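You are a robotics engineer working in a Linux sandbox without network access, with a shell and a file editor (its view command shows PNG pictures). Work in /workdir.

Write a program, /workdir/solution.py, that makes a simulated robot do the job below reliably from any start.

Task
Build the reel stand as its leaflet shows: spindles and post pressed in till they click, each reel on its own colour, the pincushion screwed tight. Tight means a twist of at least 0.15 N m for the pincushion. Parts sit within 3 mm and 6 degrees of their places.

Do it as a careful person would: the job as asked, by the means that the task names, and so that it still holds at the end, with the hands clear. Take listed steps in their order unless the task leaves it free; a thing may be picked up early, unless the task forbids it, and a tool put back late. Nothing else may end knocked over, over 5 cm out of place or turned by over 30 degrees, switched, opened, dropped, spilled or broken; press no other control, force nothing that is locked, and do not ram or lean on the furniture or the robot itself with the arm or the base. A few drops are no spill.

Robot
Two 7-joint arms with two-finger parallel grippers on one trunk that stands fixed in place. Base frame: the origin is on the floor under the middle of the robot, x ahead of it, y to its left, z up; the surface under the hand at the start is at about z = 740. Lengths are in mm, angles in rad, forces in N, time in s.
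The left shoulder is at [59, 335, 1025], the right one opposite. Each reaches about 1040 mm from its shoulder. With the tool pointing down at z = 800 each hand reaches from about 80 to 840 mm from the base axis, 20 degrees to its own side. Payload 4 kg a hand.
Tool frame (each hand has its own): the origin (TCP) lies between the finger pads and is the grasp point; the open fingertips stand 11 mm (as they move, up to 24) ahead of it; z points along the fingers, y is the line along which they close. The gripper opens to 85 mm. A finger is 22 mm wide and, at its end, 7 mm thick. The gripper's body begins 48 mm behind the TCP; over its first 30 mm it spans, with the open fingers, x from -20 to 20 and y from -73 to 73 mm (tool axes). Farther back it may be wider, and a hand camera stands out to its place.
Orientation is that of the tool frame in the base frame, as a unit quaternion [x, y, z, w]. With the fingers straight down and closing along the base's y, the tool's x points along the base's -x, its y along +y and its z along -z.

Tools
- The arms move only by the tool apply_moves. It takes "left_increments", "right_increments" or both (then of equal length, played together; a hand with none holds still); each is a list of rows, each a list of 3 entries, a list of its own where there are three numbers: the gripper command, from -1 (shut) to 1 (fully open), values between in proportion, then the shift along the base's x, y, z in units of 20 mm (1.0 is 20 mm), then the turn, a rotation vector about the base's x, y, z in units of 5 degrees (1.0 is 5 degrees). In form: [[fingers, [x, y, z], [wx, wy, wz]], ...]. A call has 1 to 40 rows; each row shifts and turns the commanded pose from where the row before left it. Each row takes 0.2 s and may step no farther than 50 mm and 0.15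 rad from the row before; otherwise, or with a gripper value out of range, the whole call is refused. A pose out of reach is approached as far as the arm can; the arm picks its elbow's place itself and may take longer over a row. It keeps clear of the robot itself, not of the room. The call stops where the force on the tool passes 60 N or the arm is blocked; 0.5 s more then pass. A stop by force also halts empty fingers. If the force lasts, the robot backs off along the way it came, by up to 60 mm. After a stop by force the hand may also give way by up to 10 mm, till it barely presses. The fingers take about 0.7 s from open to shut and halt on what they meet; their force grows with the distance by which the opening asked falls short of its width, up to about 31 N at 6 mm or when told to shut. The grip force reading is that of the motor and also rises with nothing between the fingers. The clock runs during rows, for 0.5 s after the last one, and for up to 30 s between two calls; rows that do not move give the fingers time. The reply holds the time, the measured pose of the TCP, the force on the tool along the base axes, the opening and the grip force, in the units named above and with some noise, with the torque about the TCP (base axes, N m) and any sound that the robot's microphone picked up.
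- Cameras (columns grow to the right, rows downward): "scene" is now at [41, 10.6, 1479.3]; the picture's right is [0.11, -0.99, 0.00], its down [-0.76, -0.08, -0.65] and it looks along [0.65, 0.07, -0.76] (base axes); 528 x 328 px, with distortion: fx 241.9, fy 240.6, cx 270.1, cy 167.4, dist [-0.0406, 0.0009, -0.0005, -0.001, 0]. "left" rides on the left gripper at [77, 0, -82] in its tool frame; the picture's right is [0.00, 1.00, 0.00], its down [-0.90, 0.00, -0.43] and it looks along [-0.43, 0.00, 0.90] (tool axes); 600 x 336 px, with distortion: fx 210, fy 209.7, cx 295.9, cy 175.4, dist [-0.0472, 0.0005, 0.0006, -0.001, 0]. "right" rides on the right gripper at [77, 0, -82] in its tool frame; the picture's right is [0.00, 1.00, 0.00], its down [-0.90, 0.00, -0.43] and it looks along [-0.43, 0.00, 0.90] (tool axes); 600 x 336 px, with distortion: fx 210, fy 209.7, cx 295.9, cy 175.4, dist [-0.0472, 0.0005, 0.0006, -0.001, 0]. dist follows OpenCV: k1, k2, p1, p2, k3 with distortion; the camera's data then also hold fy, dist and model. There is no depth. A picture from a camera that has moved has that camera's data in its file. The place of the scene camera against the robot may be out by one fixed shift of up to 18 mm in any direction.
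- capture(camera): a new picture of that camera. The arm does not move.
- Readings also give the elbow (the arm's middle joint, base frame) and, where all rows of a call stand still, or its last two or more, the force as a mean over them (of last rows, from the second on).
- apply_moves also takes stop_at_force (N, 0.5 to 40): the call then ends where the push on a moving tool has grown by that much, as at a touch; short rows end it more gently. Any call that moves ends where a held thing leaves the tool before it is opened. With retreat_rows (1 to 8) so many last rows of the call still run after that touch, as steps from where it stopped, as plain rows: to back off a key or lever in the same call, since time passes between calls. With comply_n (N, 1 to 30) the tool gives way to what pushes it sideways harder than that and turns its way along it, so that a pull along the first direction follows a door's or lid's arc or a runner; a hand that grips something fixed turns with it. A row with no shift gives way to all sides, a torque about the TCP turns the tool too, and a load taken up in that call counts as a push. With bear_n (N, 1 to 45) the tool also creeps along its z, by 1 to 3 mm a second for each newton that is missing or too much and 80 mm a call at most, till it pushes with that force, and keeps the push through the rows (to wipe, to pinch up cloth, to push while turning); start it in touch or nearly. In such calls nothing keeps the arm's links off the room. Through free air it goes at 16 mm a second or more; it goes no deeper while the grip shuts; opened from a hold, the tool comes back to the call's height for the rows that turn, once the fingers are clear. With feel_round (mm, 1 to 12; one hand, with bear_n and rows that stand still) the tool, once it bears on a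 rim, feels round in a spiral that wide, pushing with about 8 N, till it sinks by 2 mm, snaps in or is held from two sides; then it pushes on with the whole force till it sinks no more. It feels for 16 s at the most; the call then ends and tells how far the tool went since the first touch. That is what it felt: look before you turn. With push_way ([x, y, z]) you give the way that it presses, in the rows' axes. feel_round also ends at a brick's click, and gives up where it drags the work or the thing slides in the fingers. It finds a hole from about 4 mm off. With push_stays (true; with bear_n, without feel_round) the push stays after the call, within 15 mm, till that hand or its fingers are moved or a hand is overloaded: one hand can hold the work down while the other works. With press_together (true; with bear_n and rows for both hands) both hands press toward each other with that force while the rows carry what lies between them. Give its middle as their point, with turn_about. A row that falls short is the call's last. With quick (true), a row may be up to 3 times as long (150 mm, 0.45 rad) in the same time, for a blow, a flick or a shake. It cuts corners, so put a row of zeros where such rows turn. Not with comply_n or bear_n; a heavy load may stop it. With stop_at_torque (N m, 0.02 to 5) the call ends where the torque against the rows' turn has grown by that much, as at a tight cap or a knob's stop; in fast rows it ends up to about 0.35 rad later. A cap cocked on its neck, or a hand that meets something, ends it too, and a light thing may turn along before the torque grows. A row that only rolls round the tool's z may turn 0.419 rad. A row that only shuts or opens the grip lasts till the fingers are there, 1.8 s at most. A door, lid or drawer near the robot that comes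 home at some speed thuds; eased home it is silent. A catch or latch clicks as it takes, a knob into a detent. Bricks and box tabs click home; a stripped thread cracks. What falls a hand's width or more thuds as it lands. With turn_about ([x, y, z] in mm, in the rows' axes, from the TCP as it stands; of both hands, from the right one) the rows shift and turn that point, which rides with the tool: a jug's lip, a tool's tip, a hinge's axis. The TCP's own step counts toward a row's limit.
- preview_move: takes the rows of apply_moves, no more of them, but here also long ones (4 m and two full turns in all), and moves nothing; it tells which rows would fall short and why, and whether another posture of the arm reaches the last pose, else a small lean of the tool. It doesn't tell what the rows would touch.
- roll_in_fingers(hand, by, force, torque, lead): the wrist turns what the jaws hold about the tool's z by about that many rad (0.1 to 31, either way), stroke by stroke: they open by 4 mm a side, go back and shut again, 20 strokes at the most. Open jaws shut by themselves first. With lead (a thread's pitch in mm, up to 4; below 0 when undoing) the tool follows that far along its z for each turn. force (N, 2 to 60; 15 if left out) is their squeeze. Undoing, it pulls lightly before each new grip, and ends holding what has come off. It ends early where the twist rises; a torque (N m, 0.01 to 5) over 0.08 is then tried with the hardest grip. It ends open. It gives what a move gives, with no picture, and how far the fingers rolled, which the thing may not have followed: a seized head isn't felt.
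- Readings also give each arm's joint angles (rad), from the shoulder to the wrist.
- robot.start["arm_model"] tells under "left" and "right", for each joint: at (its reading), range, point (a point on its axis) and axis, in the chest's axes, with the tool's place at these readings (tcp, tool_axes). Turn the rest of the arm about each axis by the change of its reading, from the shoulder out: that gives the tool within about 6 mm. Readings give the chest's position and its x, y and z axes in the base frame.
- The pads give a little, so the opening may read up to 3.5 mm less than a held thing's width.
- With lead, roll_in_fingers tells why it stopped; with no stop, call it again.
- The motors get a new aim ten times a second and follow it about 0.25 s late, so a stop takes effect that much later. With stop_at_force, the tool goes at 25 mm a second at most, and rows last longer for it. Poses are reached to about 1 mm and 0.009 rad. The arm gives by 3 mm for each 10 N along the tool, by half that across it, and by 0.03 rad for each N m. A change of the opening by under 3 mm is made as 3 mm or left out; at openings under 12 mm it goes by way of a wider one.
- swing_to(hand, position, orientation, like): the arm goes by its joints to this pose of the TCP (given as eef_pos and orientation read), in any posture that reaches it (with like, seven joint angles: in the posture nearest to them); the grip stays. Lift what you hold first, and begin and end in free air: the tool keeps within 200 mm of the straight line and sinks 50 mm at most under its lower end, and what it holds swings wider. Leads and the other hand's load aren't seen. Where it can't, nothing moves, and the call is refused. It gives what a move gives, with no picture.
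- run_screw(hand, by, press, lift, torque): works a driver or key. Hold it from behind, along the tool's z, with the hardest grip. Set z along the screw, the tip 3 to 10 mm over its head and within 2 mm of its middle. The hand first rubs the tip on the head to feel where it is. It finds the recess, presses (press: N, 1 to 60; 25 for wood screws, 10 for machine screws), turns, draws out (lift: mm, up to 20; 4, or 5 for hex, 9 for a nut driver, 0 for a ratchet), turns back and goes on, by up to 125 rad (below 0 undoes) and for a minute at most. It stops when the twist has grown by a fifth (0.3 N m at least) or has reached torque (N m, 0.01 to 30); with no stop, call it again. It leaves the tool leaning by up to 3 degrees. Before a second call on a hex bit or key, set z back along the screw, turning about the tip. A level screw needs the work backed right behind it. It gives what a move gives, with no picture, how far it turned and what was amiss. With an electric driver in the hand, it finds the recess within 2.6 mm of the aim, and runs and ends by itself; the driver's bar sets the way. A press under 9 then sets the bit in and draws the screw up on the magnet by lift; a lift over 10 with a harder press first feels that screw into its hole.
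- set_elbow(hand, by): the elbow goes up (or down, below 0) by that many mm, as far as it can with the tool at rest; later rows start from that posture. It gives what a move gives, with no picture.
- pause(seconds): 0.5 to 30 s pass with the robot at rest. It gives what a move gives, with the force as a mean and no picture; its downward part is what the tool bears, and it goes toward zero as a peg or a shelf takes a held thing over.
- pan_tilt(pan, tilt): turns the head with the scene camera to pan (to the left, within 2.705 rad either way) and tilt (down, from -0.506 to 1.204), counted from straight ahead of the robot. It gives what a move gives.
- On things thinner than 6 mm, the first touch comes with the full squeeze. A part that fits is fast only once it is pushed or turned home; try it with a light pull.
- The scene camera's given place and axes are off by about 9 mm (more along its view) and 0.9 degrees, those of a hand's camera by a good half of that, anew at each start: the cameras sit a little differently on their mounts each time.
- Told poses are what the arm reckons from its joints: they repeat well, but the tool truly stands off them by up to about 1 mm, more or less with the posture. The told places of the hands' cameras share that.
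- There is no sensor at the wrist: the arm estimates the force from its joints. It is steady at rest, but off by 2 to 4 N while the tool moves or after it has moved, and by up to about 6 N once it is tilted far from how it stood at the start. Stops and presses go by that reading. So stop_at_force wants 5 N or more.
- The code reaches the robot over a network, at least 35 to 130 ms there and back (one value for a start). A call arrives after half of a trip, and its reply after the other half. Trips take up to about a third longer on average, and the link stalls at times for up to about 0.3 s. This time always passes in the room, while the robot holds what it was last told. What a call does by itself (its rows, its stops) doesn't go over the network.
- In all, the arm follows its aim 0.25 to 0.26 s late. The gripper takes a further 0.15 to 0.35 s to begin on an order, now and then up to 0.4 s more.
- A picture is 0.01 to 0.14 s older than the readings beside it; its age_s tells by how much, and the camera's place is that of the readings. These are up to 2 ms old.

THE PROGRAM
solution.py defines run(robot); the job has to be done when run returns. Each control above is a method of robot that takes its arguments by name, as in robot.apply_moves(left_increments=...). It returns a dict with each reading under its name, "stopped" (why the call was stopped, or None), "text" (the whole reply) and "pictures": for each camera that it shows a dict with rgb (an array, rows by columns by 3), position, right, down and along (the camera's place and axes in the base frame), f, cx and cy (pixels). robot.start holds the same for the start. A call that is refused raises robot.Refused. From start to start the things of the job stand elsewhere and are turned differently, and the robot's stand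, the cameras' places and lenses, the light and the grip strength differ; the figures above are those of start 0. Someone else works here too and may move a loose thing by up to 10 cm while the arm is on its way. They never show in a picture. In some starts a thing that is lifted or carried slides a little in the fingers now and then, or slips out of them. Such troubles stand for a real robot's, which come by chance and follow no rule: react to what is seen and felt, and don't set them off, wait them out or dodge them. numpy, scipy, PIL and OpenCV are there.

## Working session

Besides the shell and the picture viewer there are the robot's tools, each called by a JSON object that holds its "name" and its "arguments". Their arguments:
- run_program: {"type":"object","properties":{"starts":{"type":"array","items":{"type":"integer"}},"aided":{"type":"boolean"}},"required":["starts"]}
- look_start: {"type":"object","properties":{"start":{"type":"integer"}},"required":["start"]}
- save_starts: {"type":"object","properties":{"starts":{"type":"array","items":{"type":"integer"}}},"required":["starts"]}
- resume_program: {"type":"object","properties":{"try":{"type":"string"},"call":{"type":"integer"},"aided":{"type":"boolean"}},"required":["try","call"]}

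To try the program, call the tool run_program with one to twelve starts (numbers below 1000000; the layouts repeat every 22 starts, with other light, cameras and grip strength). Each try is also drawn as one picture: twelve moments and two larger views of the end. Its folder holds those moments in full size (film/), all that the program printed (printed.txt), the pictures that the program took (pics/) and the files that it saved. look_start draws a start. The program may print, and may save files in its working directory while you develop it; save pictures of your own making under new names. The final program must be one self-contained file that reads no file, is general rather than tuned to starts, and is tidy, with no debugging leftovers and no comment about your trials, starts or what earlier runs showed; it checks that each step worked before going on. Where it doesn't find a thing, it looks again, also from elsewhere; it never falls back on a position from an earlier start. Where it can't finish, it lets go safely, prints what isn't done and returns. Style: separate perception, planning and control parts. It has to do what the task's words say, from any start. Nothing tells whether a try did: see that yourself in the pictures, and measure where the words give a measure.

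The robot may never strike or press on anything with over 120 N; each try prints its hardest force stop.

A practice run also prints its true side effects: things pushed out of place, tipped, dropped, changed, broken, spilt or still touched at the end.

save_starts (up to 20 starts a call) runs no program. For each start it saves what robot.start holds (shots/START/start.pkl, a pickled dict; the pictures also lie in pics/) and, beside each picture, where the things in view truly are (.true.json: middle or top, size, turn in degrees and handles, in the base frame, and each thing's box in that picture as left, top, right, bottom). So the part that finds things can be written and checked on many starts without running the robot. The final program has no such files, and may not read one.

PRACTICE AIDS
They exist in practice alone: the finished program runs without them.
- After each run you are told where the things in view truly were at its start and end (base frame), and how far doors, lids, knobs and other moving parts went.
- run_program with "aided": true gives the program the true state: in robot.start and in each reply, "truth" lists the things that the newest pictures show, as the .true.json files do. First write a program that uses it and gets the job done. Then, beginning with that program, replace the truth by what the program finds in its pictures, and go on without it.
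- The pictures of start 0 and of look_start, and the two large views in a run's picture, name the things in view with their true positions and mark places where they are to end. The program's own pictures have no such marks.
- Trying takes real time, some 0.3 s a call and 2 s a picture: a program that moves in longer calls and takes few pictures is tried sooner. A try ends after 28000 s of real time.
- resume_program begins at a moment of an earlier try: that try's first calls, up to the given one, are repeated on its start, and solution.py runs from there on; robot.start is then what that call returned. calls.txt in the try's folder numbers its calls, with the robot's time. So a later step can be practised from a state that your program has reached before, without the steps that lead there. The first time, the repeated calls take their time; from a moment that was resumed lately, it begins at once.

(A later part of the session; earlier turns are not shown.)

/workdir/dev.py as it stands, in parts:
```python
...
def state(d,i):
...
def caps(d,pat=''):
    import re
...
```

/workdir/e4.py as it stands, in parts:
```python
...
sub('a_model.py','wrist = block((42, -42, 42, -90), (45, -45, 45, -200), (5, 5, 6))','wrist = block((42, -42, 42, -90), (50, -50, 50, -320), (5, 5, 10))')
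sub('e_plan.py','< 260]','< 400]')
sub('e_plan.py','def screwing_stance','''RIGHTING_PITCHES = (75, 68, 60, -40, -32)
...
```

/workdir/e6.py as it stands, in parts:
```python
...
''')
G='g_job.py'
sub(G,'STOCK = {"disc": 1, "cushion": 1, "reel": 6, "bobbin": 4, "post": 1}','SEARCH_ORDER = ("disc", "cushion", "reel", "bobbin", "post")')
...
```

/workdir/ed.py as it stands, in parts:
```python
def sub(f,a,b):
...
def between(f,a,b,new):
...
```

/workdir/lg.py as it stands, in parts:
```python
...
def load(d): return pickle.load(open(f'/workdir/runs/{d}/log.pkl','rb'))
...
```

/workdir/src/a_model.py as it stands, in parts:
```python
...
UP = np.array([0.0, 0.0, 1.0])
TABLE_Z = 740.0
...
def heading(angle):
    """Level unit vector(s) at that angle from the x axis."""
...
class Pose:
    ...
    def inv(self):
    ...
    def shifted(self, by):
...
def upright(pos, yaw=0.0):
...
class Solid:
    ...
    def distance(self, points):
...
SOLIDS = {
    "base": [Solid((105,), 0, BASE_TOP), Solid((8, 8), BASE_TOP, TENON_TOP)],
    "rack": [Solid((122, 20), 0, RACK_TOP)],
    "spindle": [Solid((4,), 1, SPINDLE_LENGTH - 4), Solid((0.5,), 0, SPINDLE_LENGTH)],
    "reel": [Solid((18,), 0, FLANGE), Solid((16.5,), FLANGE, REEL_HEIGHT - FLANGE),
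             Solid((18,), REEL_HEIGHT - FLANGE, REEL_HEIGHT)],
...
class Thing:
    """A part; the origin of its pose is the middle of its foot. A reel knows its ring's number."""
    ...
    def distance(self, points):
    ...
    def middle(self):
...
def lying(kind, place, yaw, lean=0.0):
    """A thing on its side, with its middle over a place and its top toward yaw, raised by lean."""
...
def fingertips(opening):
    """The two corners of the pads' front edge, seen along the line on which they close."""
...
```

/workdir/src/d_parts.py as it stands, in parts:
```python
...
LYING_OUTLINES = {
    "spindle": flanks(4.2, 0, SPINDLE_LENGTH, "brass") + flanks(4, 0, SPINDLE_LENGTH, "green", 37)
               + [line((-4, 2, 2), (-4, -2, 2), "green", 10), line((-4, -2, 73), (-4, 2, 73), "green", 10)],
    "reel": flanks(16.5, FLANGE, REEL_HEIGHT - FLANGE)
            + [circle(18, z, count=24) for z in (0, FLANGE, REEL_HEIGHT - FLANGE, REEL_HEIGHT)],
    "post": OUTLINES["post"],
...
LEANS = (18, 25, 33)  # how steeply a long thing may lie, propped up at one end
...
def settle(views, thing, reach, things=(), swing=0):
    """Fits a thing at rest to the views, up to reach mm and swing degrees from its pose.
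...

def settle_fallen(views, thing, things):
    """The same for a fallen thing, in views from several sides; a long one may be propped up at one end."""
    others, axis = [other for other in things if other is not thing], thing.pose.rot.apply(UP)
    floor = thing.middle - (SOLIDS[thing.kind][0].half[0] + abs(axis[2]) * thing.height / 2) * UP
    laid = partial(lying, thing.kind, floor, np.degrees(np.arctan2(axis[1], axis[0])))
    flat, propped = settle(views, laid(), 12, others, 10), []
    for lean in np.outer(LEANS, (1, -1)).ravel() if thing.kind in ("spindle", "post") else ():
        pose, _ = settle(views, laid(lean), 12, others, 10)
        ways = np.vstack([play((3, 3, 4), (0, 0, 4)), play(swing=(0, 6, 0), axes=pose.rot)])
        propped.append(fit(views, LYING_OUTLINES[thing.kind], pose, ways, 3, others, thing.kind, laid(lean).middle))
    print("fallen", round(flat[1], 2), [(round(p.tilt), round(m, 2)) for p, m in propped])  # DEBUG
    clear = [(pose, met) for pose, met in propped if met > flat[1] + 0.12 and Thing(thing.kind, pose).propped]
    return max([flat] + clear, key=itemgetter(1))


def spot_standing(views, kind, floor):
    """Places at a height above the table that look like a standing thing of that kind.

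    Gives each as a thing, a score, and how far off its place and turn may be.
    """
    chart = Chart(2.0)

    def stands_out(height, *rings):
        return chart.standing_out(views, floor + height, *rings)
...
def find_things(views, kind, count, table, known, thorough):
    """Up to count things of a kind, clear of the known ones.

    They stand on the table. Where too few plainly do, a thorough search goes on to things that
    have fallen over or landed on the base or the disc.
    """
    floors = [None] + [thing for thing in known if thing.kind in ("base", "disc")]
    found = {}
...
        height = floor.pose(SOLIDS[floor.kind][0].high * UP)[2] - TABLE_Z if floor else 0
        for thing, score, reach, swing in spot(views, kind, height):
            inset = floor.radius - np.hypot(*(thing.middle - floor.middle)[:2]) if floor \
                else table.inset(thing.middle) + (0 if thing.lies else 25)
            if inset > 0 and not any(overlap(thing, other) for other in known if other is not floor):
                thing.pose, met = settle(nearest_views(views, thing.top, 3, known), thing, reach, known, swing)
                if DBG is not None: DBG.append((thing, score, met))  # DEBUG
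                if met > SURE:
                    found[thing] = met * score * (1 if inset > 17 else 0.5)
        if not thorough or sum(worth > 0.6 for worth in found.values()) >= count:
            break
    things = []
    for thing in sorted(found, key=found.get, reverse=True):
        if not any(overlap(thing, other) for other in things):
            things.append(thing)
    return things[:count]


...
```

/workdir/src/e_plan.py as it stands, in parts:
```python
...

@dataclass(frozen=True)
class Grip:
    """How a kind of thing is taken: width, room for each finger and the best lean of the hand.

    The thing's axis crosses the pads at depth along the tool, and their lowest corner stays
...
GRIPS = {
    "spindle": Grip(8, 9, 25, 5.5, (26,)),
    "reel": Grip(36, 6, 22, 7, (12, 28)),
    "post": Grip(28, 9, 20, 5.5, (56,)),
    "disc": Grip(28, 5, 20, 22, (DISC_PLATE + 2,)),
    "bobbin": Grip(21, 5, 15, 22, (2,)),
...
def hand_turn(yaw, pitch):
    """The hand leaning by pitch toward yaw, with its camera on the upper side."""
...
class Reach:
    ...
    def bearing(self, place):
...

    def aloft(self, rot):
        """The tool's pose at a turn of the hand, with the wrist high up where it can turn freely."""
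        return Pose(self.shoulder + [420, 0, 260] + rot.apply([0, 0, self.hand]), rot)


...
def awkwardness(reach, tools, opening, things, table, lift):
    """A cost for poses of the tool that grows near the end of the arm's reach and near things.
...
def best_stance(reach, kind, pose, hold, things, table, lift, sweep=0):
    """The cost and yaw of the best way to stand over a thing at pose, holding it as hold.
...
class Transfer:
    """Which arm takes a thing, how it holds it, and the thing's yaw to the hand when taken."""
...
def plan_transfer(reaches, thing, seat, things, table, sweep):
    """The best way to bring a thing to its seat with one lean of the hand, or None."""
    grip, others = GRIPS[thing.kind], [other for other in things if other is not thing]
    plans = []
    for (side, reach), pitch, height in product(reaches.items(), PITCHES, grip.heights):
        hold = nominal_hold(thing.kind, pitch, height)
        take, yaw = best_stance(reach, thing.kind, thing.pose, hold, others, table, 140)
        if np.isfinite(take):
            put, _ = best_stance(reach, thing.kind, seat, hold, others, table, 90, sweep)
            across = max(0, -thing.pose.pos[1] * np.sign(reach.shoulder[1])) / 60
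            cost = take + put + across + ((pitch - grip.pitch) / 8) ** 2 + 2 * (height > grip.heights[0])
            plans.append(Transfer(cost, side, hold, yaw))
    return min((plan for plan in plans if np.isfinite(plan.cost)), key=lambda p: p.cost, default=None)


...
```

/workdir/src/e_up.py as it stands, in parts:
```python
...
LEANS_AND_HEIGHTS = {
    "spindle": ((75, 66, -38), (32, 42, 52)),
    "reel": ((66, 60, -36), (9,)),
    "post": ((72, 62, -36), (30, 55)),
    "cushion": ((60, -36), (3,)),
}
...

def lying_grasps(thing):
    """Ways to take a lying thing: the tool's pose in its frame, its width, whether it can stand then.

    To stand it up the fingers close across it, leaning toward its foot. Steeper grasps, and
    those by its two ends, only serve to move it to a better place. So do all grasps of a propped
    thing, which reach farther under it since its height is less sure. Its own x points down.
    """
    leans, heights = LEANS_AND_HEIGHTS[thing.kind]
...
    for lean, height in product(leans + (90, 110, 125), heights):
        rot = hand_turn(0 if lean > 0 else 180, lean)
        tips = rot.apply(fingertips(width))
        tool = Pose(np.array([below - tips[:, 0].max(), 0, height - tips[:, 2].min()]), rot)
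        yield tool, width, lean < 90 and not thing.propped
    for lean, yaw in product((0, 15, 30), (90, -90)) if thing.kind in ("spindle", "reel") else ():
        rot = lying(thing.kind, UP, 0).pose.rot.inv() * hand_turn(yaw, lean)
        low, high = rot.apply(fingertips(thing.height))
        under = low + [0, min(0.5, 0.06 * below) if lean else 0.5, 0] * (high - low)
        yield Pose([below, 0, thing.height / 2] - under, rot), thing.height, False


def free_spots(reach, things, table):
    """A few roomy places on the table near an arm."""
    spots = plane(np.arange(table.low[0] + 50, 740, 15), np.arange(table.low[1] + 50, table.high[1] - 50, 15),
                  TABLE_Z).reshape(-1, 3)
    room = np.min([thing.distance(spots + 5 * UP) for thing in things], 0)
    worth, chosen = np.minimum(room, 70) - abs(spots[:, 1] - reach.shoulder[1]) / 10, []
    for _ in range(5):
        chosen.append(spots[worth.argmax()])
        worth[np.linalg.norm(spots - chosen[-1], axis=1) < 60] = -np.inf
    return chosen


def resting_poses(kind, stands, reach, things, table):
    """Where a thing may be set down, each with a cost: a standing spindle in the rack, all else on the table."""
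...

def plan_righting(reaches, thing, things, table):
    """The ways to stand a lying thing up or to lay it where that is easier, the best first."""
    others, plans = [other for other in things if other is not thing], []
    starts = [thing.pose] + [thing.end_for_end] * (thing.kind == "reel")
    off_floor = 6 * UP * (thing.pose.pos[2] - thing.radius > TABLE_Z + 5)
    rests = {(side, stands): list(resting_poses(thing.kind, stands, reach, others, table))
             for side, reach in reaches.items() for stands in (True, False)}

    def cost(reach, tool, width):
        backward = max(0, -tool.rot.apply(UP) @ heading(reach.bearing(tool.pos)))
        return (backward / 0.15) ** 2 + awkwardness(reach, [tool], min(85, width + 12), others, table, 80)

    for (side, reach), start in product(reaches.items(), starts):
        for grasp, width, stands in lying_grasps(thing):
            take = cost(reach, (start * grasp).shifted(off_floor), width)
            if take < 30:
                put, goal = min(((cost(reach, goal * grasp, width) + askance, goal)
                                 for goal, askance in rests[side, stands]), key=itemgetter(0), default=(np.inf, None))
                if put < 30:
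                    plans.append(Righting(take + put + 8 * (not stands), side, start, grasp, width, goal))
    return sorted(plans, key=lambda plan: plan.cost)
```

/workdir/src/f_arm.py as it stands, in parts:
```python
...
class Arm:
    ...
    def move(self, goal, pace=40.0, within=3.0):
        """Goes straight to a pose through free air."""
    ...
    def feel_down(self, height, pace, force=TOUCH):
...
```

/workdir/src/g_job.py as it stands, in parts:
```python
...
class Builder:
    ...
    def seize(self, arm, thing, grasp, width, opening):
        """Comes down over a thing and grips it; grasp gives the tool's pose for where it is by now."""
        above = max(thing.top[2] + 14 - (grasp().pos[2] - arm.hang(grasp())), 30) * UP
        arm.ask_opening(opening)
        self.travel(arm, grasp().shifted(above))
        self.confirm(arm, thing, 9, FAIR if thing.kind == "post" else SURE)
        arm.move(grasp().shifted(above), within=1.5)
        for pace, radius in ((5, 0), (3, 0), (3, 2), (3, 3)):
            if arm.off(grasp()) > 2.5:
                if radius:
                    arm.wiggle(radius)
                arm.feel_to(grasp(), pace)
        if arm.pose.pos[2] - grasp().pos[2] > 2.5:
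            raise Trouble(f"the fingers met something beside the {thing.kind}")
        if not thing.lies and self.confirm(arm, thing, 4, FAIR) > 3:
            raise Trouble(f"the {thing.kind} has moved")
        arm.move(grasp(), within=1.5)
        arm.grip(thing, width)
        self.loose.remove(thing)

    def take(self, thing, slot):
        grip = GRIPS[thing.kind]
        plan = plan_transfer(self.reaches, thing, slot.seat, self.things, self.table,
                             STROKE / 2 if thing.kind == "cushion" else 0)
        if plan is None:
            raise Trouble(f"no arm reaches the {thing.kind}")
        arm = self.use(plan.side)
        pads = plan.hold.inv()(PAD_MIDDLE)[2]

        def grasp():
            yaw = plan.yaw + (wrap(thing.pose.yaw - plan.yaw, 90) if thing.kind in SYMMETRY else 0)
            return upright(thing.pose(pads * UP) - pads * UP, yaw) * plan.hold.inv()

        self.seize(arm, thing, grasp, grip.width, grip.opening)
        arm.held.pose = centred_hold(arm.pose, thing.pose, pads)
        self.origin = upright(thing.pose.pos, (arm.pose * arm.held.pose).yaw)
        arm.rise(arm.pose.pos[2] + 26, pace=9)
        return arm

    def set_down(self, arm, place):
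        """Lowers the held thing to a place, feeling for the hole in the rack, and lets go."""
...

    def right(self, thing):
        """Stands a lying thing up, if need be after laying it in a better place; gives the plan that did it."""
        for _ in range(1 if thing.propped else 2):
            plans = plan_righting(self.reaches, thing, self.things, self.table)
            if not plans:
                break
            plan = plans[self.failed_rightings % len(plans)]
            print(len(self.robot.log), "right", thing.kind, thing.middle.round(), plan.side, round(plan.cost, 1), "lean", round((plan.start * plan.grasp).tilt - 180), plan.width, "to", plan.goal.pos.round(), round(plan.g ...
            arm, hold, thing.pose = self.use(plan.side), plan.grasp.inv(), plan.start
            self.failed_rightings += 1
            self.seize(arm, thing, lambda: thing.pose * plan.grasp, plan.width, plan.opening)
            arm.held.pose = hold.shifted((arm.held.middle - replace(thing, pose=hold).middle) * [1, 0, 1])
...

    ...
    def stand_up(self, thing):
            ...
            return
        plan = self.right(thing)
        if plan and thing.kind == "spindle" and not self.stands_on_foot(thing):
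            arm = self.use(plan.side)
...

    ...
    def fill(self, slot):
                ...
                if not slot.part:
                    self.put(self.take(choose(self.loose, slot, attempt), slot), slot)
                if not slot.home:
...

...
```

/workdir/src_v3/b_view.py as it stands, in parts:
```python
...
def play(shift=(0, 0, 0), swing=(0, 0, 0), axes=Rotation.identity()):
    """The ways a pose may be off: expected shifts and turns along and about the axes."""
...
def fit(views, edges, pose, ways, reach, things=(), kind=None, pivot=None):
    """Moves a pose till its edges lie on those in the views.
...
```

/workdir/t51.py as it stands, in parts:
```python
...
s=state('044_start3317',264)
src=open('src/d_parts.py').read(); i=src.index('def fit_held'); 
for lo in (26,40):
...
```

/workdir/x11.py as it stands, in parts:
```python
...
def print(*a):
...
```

View /workdir/v/a.png

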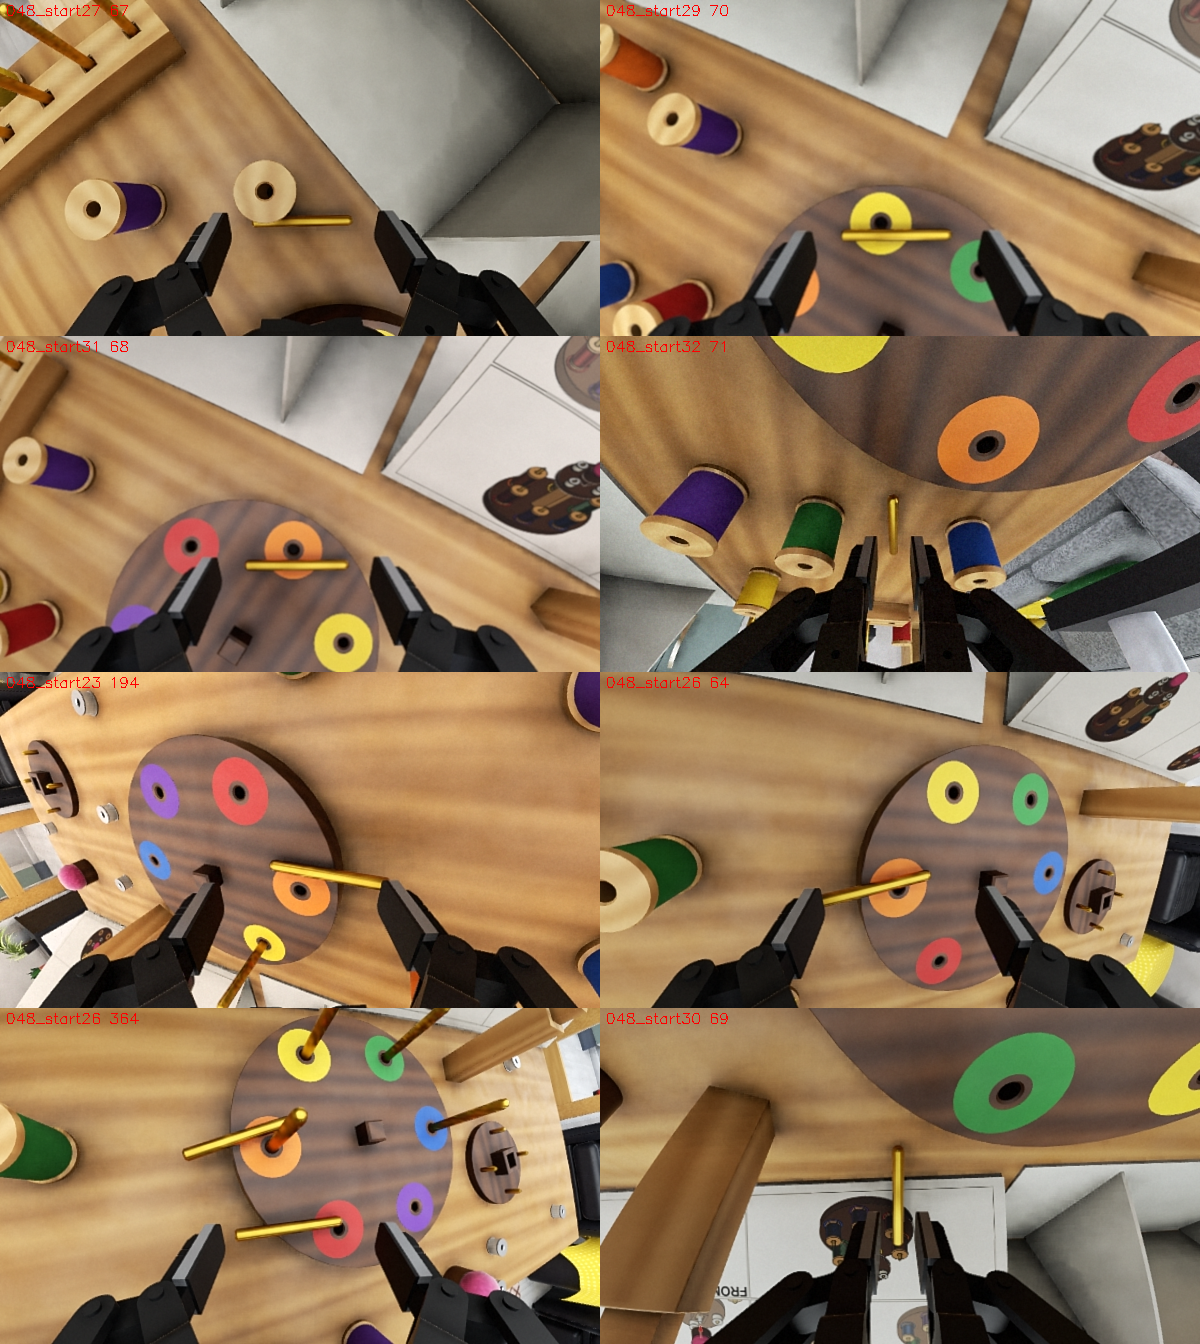

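```bash
cd /workdir && python - <<'E'
from ed import *
between('d_parts.py','''def settle_fallen(''','''def spot_standing(''','''def floors(things):
    """What a thing may come to rest on, with the height above the table: None is the table itself."""
    tops = [(thing, thing.pose(SOLIDS[thing.kind][0].high * UP)[2] - TABLE_Z)
            for thing in things if thing.kind in ("base", "disc")]
    return [(None, 0.0)] + tops


def settle_fallen(views, thing, things):
    """Fits a fallen thing to views from several sides; a long one may be propped up at one end."""
    others, (x, y, _) = [other for other in things if other is not thing], thing.pose.rot.apply(UP)

    def laid(height, lean):
        return lying(thing.kind, np.r_[thing.middle[:2], TABLE_Z + height], np.degrees(np.arctan2(y, x)), lean)

    fits = [settle(views, laid(height, 0), 12, others, 10) for floor, height in floors(others)
            if not floor or floor.distance(thing.middle) < thing.radius + 10]
    flat = max(met for _, met in fits)
    for lean in np.outer(LEANS, (1, -1)).ravel() if thing.kind in ("spindle", "post") else ():
        pose, _ = settle(views, laid(0, lean), 12, others, 10)
        ways = np.vstack([play((3, 3, 4), (0, 0, 4)), play(swing=(0, 6, 0), axes=pose.rot)])
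        pose, met = fit(views, LYING_OUTLINES[thing.kind], pose, ways, 3, others, thing.kind, laid(0, lean).middle)
        if met > flat + 0.12 and Thing(thing.kind, pose).propped:
            fits.append((pose, met))
    print("fallen", [(round(p.tilt), round(m, 2)) for p, m in fits])  # DEBUG
    return max(fits, key=itemgetter(1))


''')
sub('d_parts.py','''    floors = [None] + [thing for thing in known if thing.kind in ("base", "disc")]
    found = {}
    for floor, spot in product(floors, (spot_standing, spot_lying, spot_leaning)):
        height = floor.pose(SOLIDS[floor.kind][0].high * UP)[2] - TABLE_Z if floor else 0
''','''    found = {}
    for (floor, height), spot in product(floors(known), (spot_standing, spot_lying, spot_leaning)):
''')
between('e_up.py','''def lying_grasps(''','''def free_spots(''','''def lying_grasps(thing):
    """Ways to take a lying thing: the tool's pose in its frame, its width, whether it can stand then, a cost.

    To stand it up the fingers close across it, leaning toward its foot. Steeper grasps, and
    those by its two ends, only serve to move it to a better place. So do all grasps of a propped
    thing, which reach farther under it since its height is less sure. Its own x points down.
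    """
    leans, heights = LEANS_AND_HEIGHTS[thing.kind]
    width, below = GRIPS[thing.kind].width, min(SOLIDS[thing.kind][0].half[0] - 0.5 + 6 * thing.propped, 12)
    for lean, height in product(leans + (90, 110, 125), heights):
        rot, stands = hand_turn(0 if lean > 0 else 180, lean), lean < 90 and not thing.propped
        tips = rot.apply(fingertips(width))
        tool = Pose(np.array([below - tips[:, 0].max(), 0, height - tips[:, 2].min()]), rot)
        yield tool, width, stands, 8 * (not stands)
    for lean, yaw in product((0, 15, 30, 40, 50), (90, -90)) if thing.kind in ("spindle", "reel") else ():
        rot = lying(thing.kind, UP, 0).pose.rot.inv() * hand_turn(yaw, lean)
        low, high = rot.apply(fingertips(thing.height))
        share = 0.4 * below / max(low[0] - high[0], 0.8 * below) if lean < 35 else 0
        under = low + [0, share, 0] * (high - low)
        yield Pose([below, 0, thing.height / 2] - under, rot), thing.height, False, 9 + lean / below / 2


''')
between('e_up.py','''def plan_righting(''',None,'''def plan_righting(reaches, thing, things, table):
    """The ways to stand a lying thing up or to lay it where that is easier, the best first.

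    Of ways that differ only in where the fingers take it, the best alone is kept.
    """
    others, plans = [other for other in things if other is not thing], []
    starts = [thing.pose] + [thing.end_for_end] * (thing.kind == "reel")
    off_floor = 6 * UP * (thing.pose.pos[2] - thing.radius > TABLE_Z + 5)
    rests = {(side, stands): list(resting_poses(thing.kind, stands, reach, others, table))
             for side, reach in reaches.items() for stands in (True, False)}

    def cost(reach, tool, width):
        backward = max(0, -tool.rot.apply(UP) @ heading(reach.bearing(tool.pos)))
        return (backward / 0.15) ** 2 + reach.crossing(tool.pos) / 2 \\
            + awkwardness(reach, [tool], min(85, width + 12), others, table, 80)

    for (side, reach), start in product(reaches.items(), starts):
        for grasp, width, stands, bother in lying_grasps(thing):
            take = cost(reach, (start * grasp).shifted(off_floor), width)
            if take < 30:
                put, goal = min(((cost(reach, goal * grasp, width) + askance, goal)
                                 for goal, askance in rests[side, stands]), key=itemgetter(0), default=(np.inf, None))
                if put < 30:
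                    plans.append(Righting(take + put + bother, side, start, grasp, width, goal))
    unlike = {}
    for plan in sorted(plans, key=lambda plan: plan.cost):
        unlike.setdefault((plan.side, *(plan.start * plan.grasp).rot.as_matrix().round(1).ravel()), plan)
    return list(unlike.values())


def find_hindrance(reaches, thing, loose, things, table):
    """The standing thing but for which a lying one could be taken with ease, or None."""
    standing = [other for other in loose if not other.lies and other.kind != "spindle"]
    for other in sorted(standing, key=lambda other: other.distance(thing.middle))[:3]:
        plans = plan_righting(reaches, thing, [each for each in things if each is not other], table)
        if plans and plans[0].cost < CRAMPED - 2:
            return other
    return None


''')
sub('e_up.py','''

@dataclass(frozen=True)
class Righting:''','''CRAMPED = 22  # the cost from which on the hand is likely to brush against something


@dataclass(frozen=True)
class Righting:''')
sub('e_plan.py','''    def aloft(self, rot):''','''    def crossing(self, place):
        """A cost for reaching over to the other arm's side."""
        return max(0, -place[1] * np.sign(self.shoulder[1])) / 60

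    def aloft(self, rot):''')
sub('e_plan.py','''            across = max(0, -thing.pose.pos[1] * np.sign(reach.shoulder[1])) / 60
            cost = take + put + across + ((pitch - grip.pitch) / 8) ** 2 + 2 * (height > grip.heights[0])
            plans.append(Transfer(cost, side, hold, yaw))''','''            bother = reach.crossing(thing.pose.pos) + ((pitch - grip.pitch) / 8) ** 2 + 2 * (height > grip.heights[0])
            plans.append(Transfer(take + put + bother, side, hold, yaw))''')
sub('g_job.py','''        arm.move(grasp(), within=1.5)
        arm.grip(thing, width)''','''        arm.move(grasp(), within=1.5)
        if thing.lies and thing.kind == "spindle":
            arm.feel_down(arm.pose.pos[2] - 2.5, 2.5)
        arm.grip(thing, width)''')
sub('g_job.py','''    def take(self, thing, slot):
        grip = GRIPS[thing.kind]
        plan = plan_transfer(self.reaches, thing, slot.seat, self.things''','''    def take(self, thing, seat):
        """Picks up a standing thing in a way that suits its seat too; gives the arm that holds it."""
        grip = GRIPS[thing.kind]
        plan = plan_transfer(self.reaches, thing, seat, self.things''')
sub('g_job.py','''slot, attempt), slot), slot)''','''slot, attempt), slot.seat), slot)''')
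sub('g_job.py','''    def right(self, thing):''','''    def make_room(self, thing):
        """Puts a standing thing aside if it keeps the hands from a fallen one."""
        plans = plan_righting(self.reaches, thing, self.things, self.table)
        if plans and plans[0].cost < CRAMPED:
            return
        other = find_hindrance(self.reaches, thing, self.loose, self.things, self.table)
        if other:
            print(len(self.robot.log), "make room", other.kind, other.middle.round())  # DEBUG
            spot = upright(free_spots(self.arm.reach, self.things, self.table)[0])
            arm = self.take(other, spot)
            _, yaw = best_stance(arm.reach, other.kind, spot, arm.held.pose, self.things, self.table, 60)
            other.pose = upright(spot.pos, yaw)
            self.set_down(arm, other.pose)
            self.loose.append(other)

    def right(self, thing):''')
sub('g_job.py','''        plan = self.right(thing)
        if plan and''','''        self.make_room(thing)
        plan = self.right(thing)
        if plan and''')
E
./build.sh bare
cat > t56.py <<'E'
"""offline: re-fit and re-plan each recorded inspection"""
import dev,time,lg,replay,pickle,os
from dev import *
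dev.print=lambda *a:None
class R: pass
for d in sys.argv[1:]:
    r=R(); r.start=lg.load(d)[0][2]
    reaches={s:Arm(r,s).reach for s in('left','right')}
    cs=caps(d,'inspect'); seen=[]
    for k in range(0,len(cs)-2,3):
        ns=[state(d,i) for i in cs[k:k+3]]; n=ns[-1]
        aim=ns[1].v.camera([0,0,150])
        sp=min((t for t in n.loose if t.lies),key=lambda t:np.linalg.norm(t.middle-aim))
        if any(np.linalg.norm(sp.middle-s)<4 for s in seen): continue
        seen.append(sp.middle); m0=sp.middle
        sp.pose,met=settle_fallen([m.v for m in ns],sp,n.things)
        t0=time.time(); P=plan_righting(reaches,sp,n.things,n.table); dt=time.time()-t0
        h=None if P and P[0].cost<CRAMPED else find_hindrance(reaches,sp,n.loose,n.things,n.table)
        print(d[9:],n.i,m0.round(),sp.middle.round(),round(sp.pose.tilt),round(met,2),[f'{p.side[0]}{round((p.start*p.grasp).tilt-180)}{"E"*(p.width>70)}{"S"*(p.goal.tilt<45)}:{p.cost:.0f}' for p in P[:3]],h and h.kind)
E
grep -n "log" x11.py | head; sed -i "s/self.start = r.start/self.start = r.start/" rec.py
```

```text
2173 solution.py
19:            raise Trouble(f'STAGED {k} {len(arm.robot.log)}')
```

```bash
cd /workdir && (for s in 23 26 29; do OMP_NUM_THREADS=1 python t56.py 048_start$s; done > o1.txt 2>&1 & for s in 24 27 31; do OMP_NUM_THREADS=1 python t56.py 048_start$s; done > o2.txt 2>&1; OMP_NUM_THREADS=1 python t56.py 045_start4400 >> o2.txt 2>&1; wait); grep -hv "^EXC\|^replayed" o1.txt o2.txt
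```

```text
Still running in the background as job /tmp/bash_jobs.1000/92d85e940eb2 (pid 4512).
```

```bash
cd /workdir && grep -hv "^EXC\|^replayed" o1.txt o2.txt | cut -c1-170
```

```text
Traceback (most recent call last):
  File "/workdir/t56.py", line 19, in <module>
    print(d[9:],n.i,m0.round(),sp.middle.round(),round(sp.pose.tilt),round(met,2),[f'{p.side[0]}{round((p.start*p.grasp).tilt-180)}{"E"*(p.width>70)}{"S"*(p.goal.tilt<45)
                                                                                                                                                      ~~~^^~~~~~~~~~~~~~~~
TypeError: can't multiply sequence by non-int of type 'numpy.bool'
Traceback (most recent call last):
  File "/workdir/t56.py", line 19, in <module>
    print(d[9:],n.i,m0.round(),sp.middle.round(),round(sp.pose.tilt),round(met,2),[f'{p.side[0]}{round((p.start*p.grasp).tilt-180)}{"E"*(p.width>70)}{"S"*(p.goal.tilt<45)
                                                                                                                                                      ~~~^^~~~~~~~~~~~~~~~
TypeError: can't multiply sequence by non-int of type 'numpy.bool'
Traceback (most recent call last):
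  File "/workdir/t56.py", line 19, in <module>
    print(d[9:],n.i,m0.round(),sp.middle.round(),round(sp.pose.tilt),round(met,2),[f'{p.side[0]}{round((p.start*p.grasp).tilt-180)}{"E"*(p.width>70)}{"S"*(p.goal.tilt<45)
                                                                                                                                                      ~~~^^~~~~~~~~~~~~~~~
TypeError: can't multiply sequence by non-int of type 'numpy.bool'
Traceback (most recent call last):
  File "/workdir/t56.py", line 19, in <module>
    print(d[9:],n.i,m0.round(),sp.middle.round(),round(sp.pose.tilt),round(met,2),[f'{p.side[0]}{round((p.start*p.grasp).tilt-180)}{"E"*(p.width>70)}{"S"*(p.goal.tilt<45)
                                                                                                                                                      ~~~^^~~~~~~~~~~~~~~~
TypeError: can't multiply sequence by non-int of type 'numpy.bool'
Traceback (most recent call last):
  File "/workdir/t56.py", line 19, in <module>
    print(d[9:],n.i,m0.round(),sp.middle.round(),round(sp.pose.tilt),round(met,2),[f'{p.side[0]}{round((p.start*p.grasp).tilt-180)}{"E"*(p.width>70)}{"S"*(p.goal.tilt<45)
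                                                                                                                                                      ~~~^^~~~~~~~~~~~~~~~
TypeError: can't multiply sequence by non-int of type 'numpy.bool'
Traceback (most recent call last):
  File "/workdir/t56.py", line 19, in <module>
    print(d[9:],n.i,m0.round(),sp.middle.round(),round(sp.pose.tilt),round(met,2),[f'{p.side[0]}{round((p.start*p.grasp).tilt-180)}{"E"*(p.width>70)}{"S"*(p.goal.tilt<45)
                                                                                                                                                      ~~~^^~~~~~~~~~~~~~~~
TypeError: can't multiply sequence by non-int of type 'numpy.bool'
Traceback (most recent call last):
  File "/workdir/t56.py", line 19, in <module>
    print(d[9:],n.i,m0.round(),sp.middle.round(),round(sp.pose.tilt),round(met,2),[f'{p.side[0]}{round((p.start*p.grasp).tilt-180)}{"E"*(p.width>70)}{"S"*(p.goal.tilt<45)
                                                                                                                                                      ~~~^^~~~~~~~~~~~~~~~
TypeError: can't multiply sequence by non-int of type 'numpy.bool'
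```

```bash
cd /workdir && sed -i 's/"S"\*(p.goal.tilt<45)/"S"*int(p.goal.tilt<45)/' t56.py && (OMP_NUM_THREADS=1 python t56.py 048_start{23,26,29} > o1.txt 2>&1 & OMP_NUM_THREADS=1 python t56.py 048_start{24,27,31} 045_start4400 > o2.txt 2>&1; wait); grep -hv "^EXC\|^replayed" o1.txt o2.txt | cut -c1-150 | tr -s ' '
```

```text
23 63 [742. 157. 744.] [742. 157. 744.] 90 0.91 ['l-52S:2', 'l-24S:2', 'l-15S:4'] None
23 190 [681. 81. 764.] [682. 86. 765.] 90 0.58 ['l-15S:0', 'l-24S:0', 'l-52S:0'] None
23 225 [683. 89. 764.] [682. 97. 765.] 90 0.64 ['r-24S:4', 'r-15S:5', 'r-52S:6'] None
23 307 [642. 185. 744.] [642. 185. 744.] 90 0.85 ['l-24S:0', 'l-15S:1', 'l0E:9'] None
23 347 [683. 116. 764.] [682. 98. 765.] 77 0.58 ['l-2:8', 'l-11:8', 'l-13:9'] None
23 397 [673. 184. 744.] [677. 182. 744.] 90 0.94 ['l-15S:0', 'l-24S:0', 'l0:8'] None
23 476 [665. 136. 744.] [665. 136. 744.] 90 0.9 ['l-15S:0', 'l-24S:0', 'l-52S:8'] None
26 59 [734. -19. 764.] [731. -4. 765.] 90 0.67 ['l-35:10', 'l-20:11', 'r-15E:11'] None
26 88 [732. -3. 764.] [730. -2. 760.] 108 0.44 ['l-18E:10', 'l-18E:10', 'l-23E:10'] None
26 170 [590. 20. 760.] [586. 19. 744.] 90 0.91 [] reel
26 352 [670. -23. 764.] [670. -24. 762.] 90 0.89 ['l-52S:0', 'l-15S:1', 'l-24S:1'] None
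26 360 [672. -7. 764.] [671. -16. 762.] 90 0.65 ['l-15S:0', 'l-24S:0', 'l-52S:0'] None
26 391 [669. -41. 764.] [669. -31. 764.] 90 0.66 ['l-24S:0', 'l-52S:0', 'l-15S:1'] None
26 445 [ 676. -428. 744.] [ 676. -428. 744.] 90 0.85 ['r-24S:2', 'r-15S:2', 'r-52S:2'] None
26 481 [738. -10. 764.] [735. -1. 764.] 90 0.65 ['r-15E:11', 'l-15E:12', 'r-30E:13'] None
26 521 [741. -19. 764.] [739. -17. 763.] 90 0.59 ['l-24S:0', 'l-52S:0', 'l-15S:2'] None
29 65 [770. 15. 767.] [769. 14. 767.] 90 0.82 ['l-52S:0', 'l-24S:1', 'l-15S:2'] None
29 141 [803. -4. 766.] [802. -5. 766.] 90 0.72 ['l-52S:11', 'l-24S:11'] None
29 283 [663. 208. 744.] [662. 208. 744.] 90 0.85 ['l-15E:15', 'l0E:22', 'l0E:22'] None
29 395 [660. 131. 744.] [659. 131. 744.] 90 0.88 [] reel
24 60 [755. -65. 764.] [754. -67. 764.] 90 0.5 ['l-52S:1', 'l-24S:1', 'l-15S:3'] None
24 210 [835. -96. 744.] [835. -96. 744.] 90 0.77 ['r-50E:45'] None
24 258 [ 658. -101. 764.] [ 659. -103. 764.] 90 0.54 ['r0:8', 'r-20:10', 'r-35:10'] None
27 64 [803. 162. 744.] [802. 161. 744.] 90 0.88 ['l-50E:17', 'l-40E:17', 'l-30E:17'] None
27 98 [838. 152. 744.] [838. 152. 744.] 90 0.81 [] reel
27 197 [674. -74. 765.] [674. -76. 765.] 90 0.96 ['r0:8', 'r0E:9', 'r0E:9'] None
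27 336 [667. 47. 764.] [666. 46. 764.] 90 0.84 ['l-15S:0', 'l-24S:0', 'l0:8'] None
27 378 [846. 148. 744.] [838. 152. 744.] 90 0.87 [] reel
31 65 [762. 26. 767.] [763. 25. 767.] 90 0.9 ['l-52S:0', 'l-24S:0', 'l-15S:1'] None
31 99 [790. 11. 766.] [790. 10. 766.] 90 0.82 ['l-52S:0', 'l-24S:0', 'r-30E:13'] None
31 224 [682. 88. 766.] [683. 88. 766.] 90 0.96 ['l-24S:0', 'l-15S:0', 'l-52S:0'] None
31 348 [677. 89. 767.] [678. 88. 767.] 90 0.92 ['l-15S:0', 'l-24S:0', 'l-52S:0'] None
4400 82 [843. -69. 744.] [842. -68. 744.] 90 1.0 ['r-50E:30', 'l-50E:31'] None
```

```bash
cd /workdir && ls && wc -l src/* && cat build.sh
```

```text
build.sh
cal0_left.npy
cal0_right.npy
cal1.py
calobs.pkl
dev.py
drops.py
e1.py
e2.py
e3.py
e4.py
e5.py
e6.py
ed.py
explore.py
lg.py
lt.py
m2.py
m3.py
mont.py
mounts.pkl
o1.txt
o2.txt
peek.py
pics
rec.py
replay.py
resume.py
runs
shots
show.py
solution.py
src
src_v1
src_v2
src_v3
start0
strips.npy
sv
sv.py
t1.py
t10.py
t11.py
t12.py
t13.py
t14.py
t15.py
t16.py
t17.py
t18.py
t19.py
t2.py
t20.py
t21.py
t22.py
t23.py
t24.py
t25.py
t26.py
t27.py
t28.py
t29.py
t3.py
t30.py
t31.py
t32.py
t33.py
t34.py
t35.py
t36.py
t37.py
t38.py
t39.py
t4.py
t40.py
t41.py
t42.py
t43.py
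t44.py
t45.py
t46.py
t47.py
t48.py
t49.py
t5.py
t50.py
t51.py
t52.py
t53.py
t54.py
t55.py
t56.py
t6.py
t7.py
t8.py
t9.py
tt.py
tw.py
v
vis.py
x1.py
x10.py
x11.py
x12.py
x2.py
x3.py
x4.py
x5.py
x6.py
x7.py
x8.py
x9.py
xn.py
  257 src/a_model.py
  268 src/b_view.py
  149 src/c_find.py
  405 src/d_parts.py
  231 src/e_plan.py
  118 src/e_up.py
  171 src/f_arm.py
  574 src/g_job.py
 2173 total
#!/bin/bash
# build.sh [final|bare] [extra.py]
cd /workdir; cat src/[a-z]_*.py > solution.py
if [ "$1" = final ]; then sed -i '/# DEBUG$/d' solution.py; elif [ "$1" != bare ]; then [ -n "$1" ] && cat $1 >> solution.py; cat rec.py >> solution.py; fi
python -c "import solution" && wc -l solution.py
```

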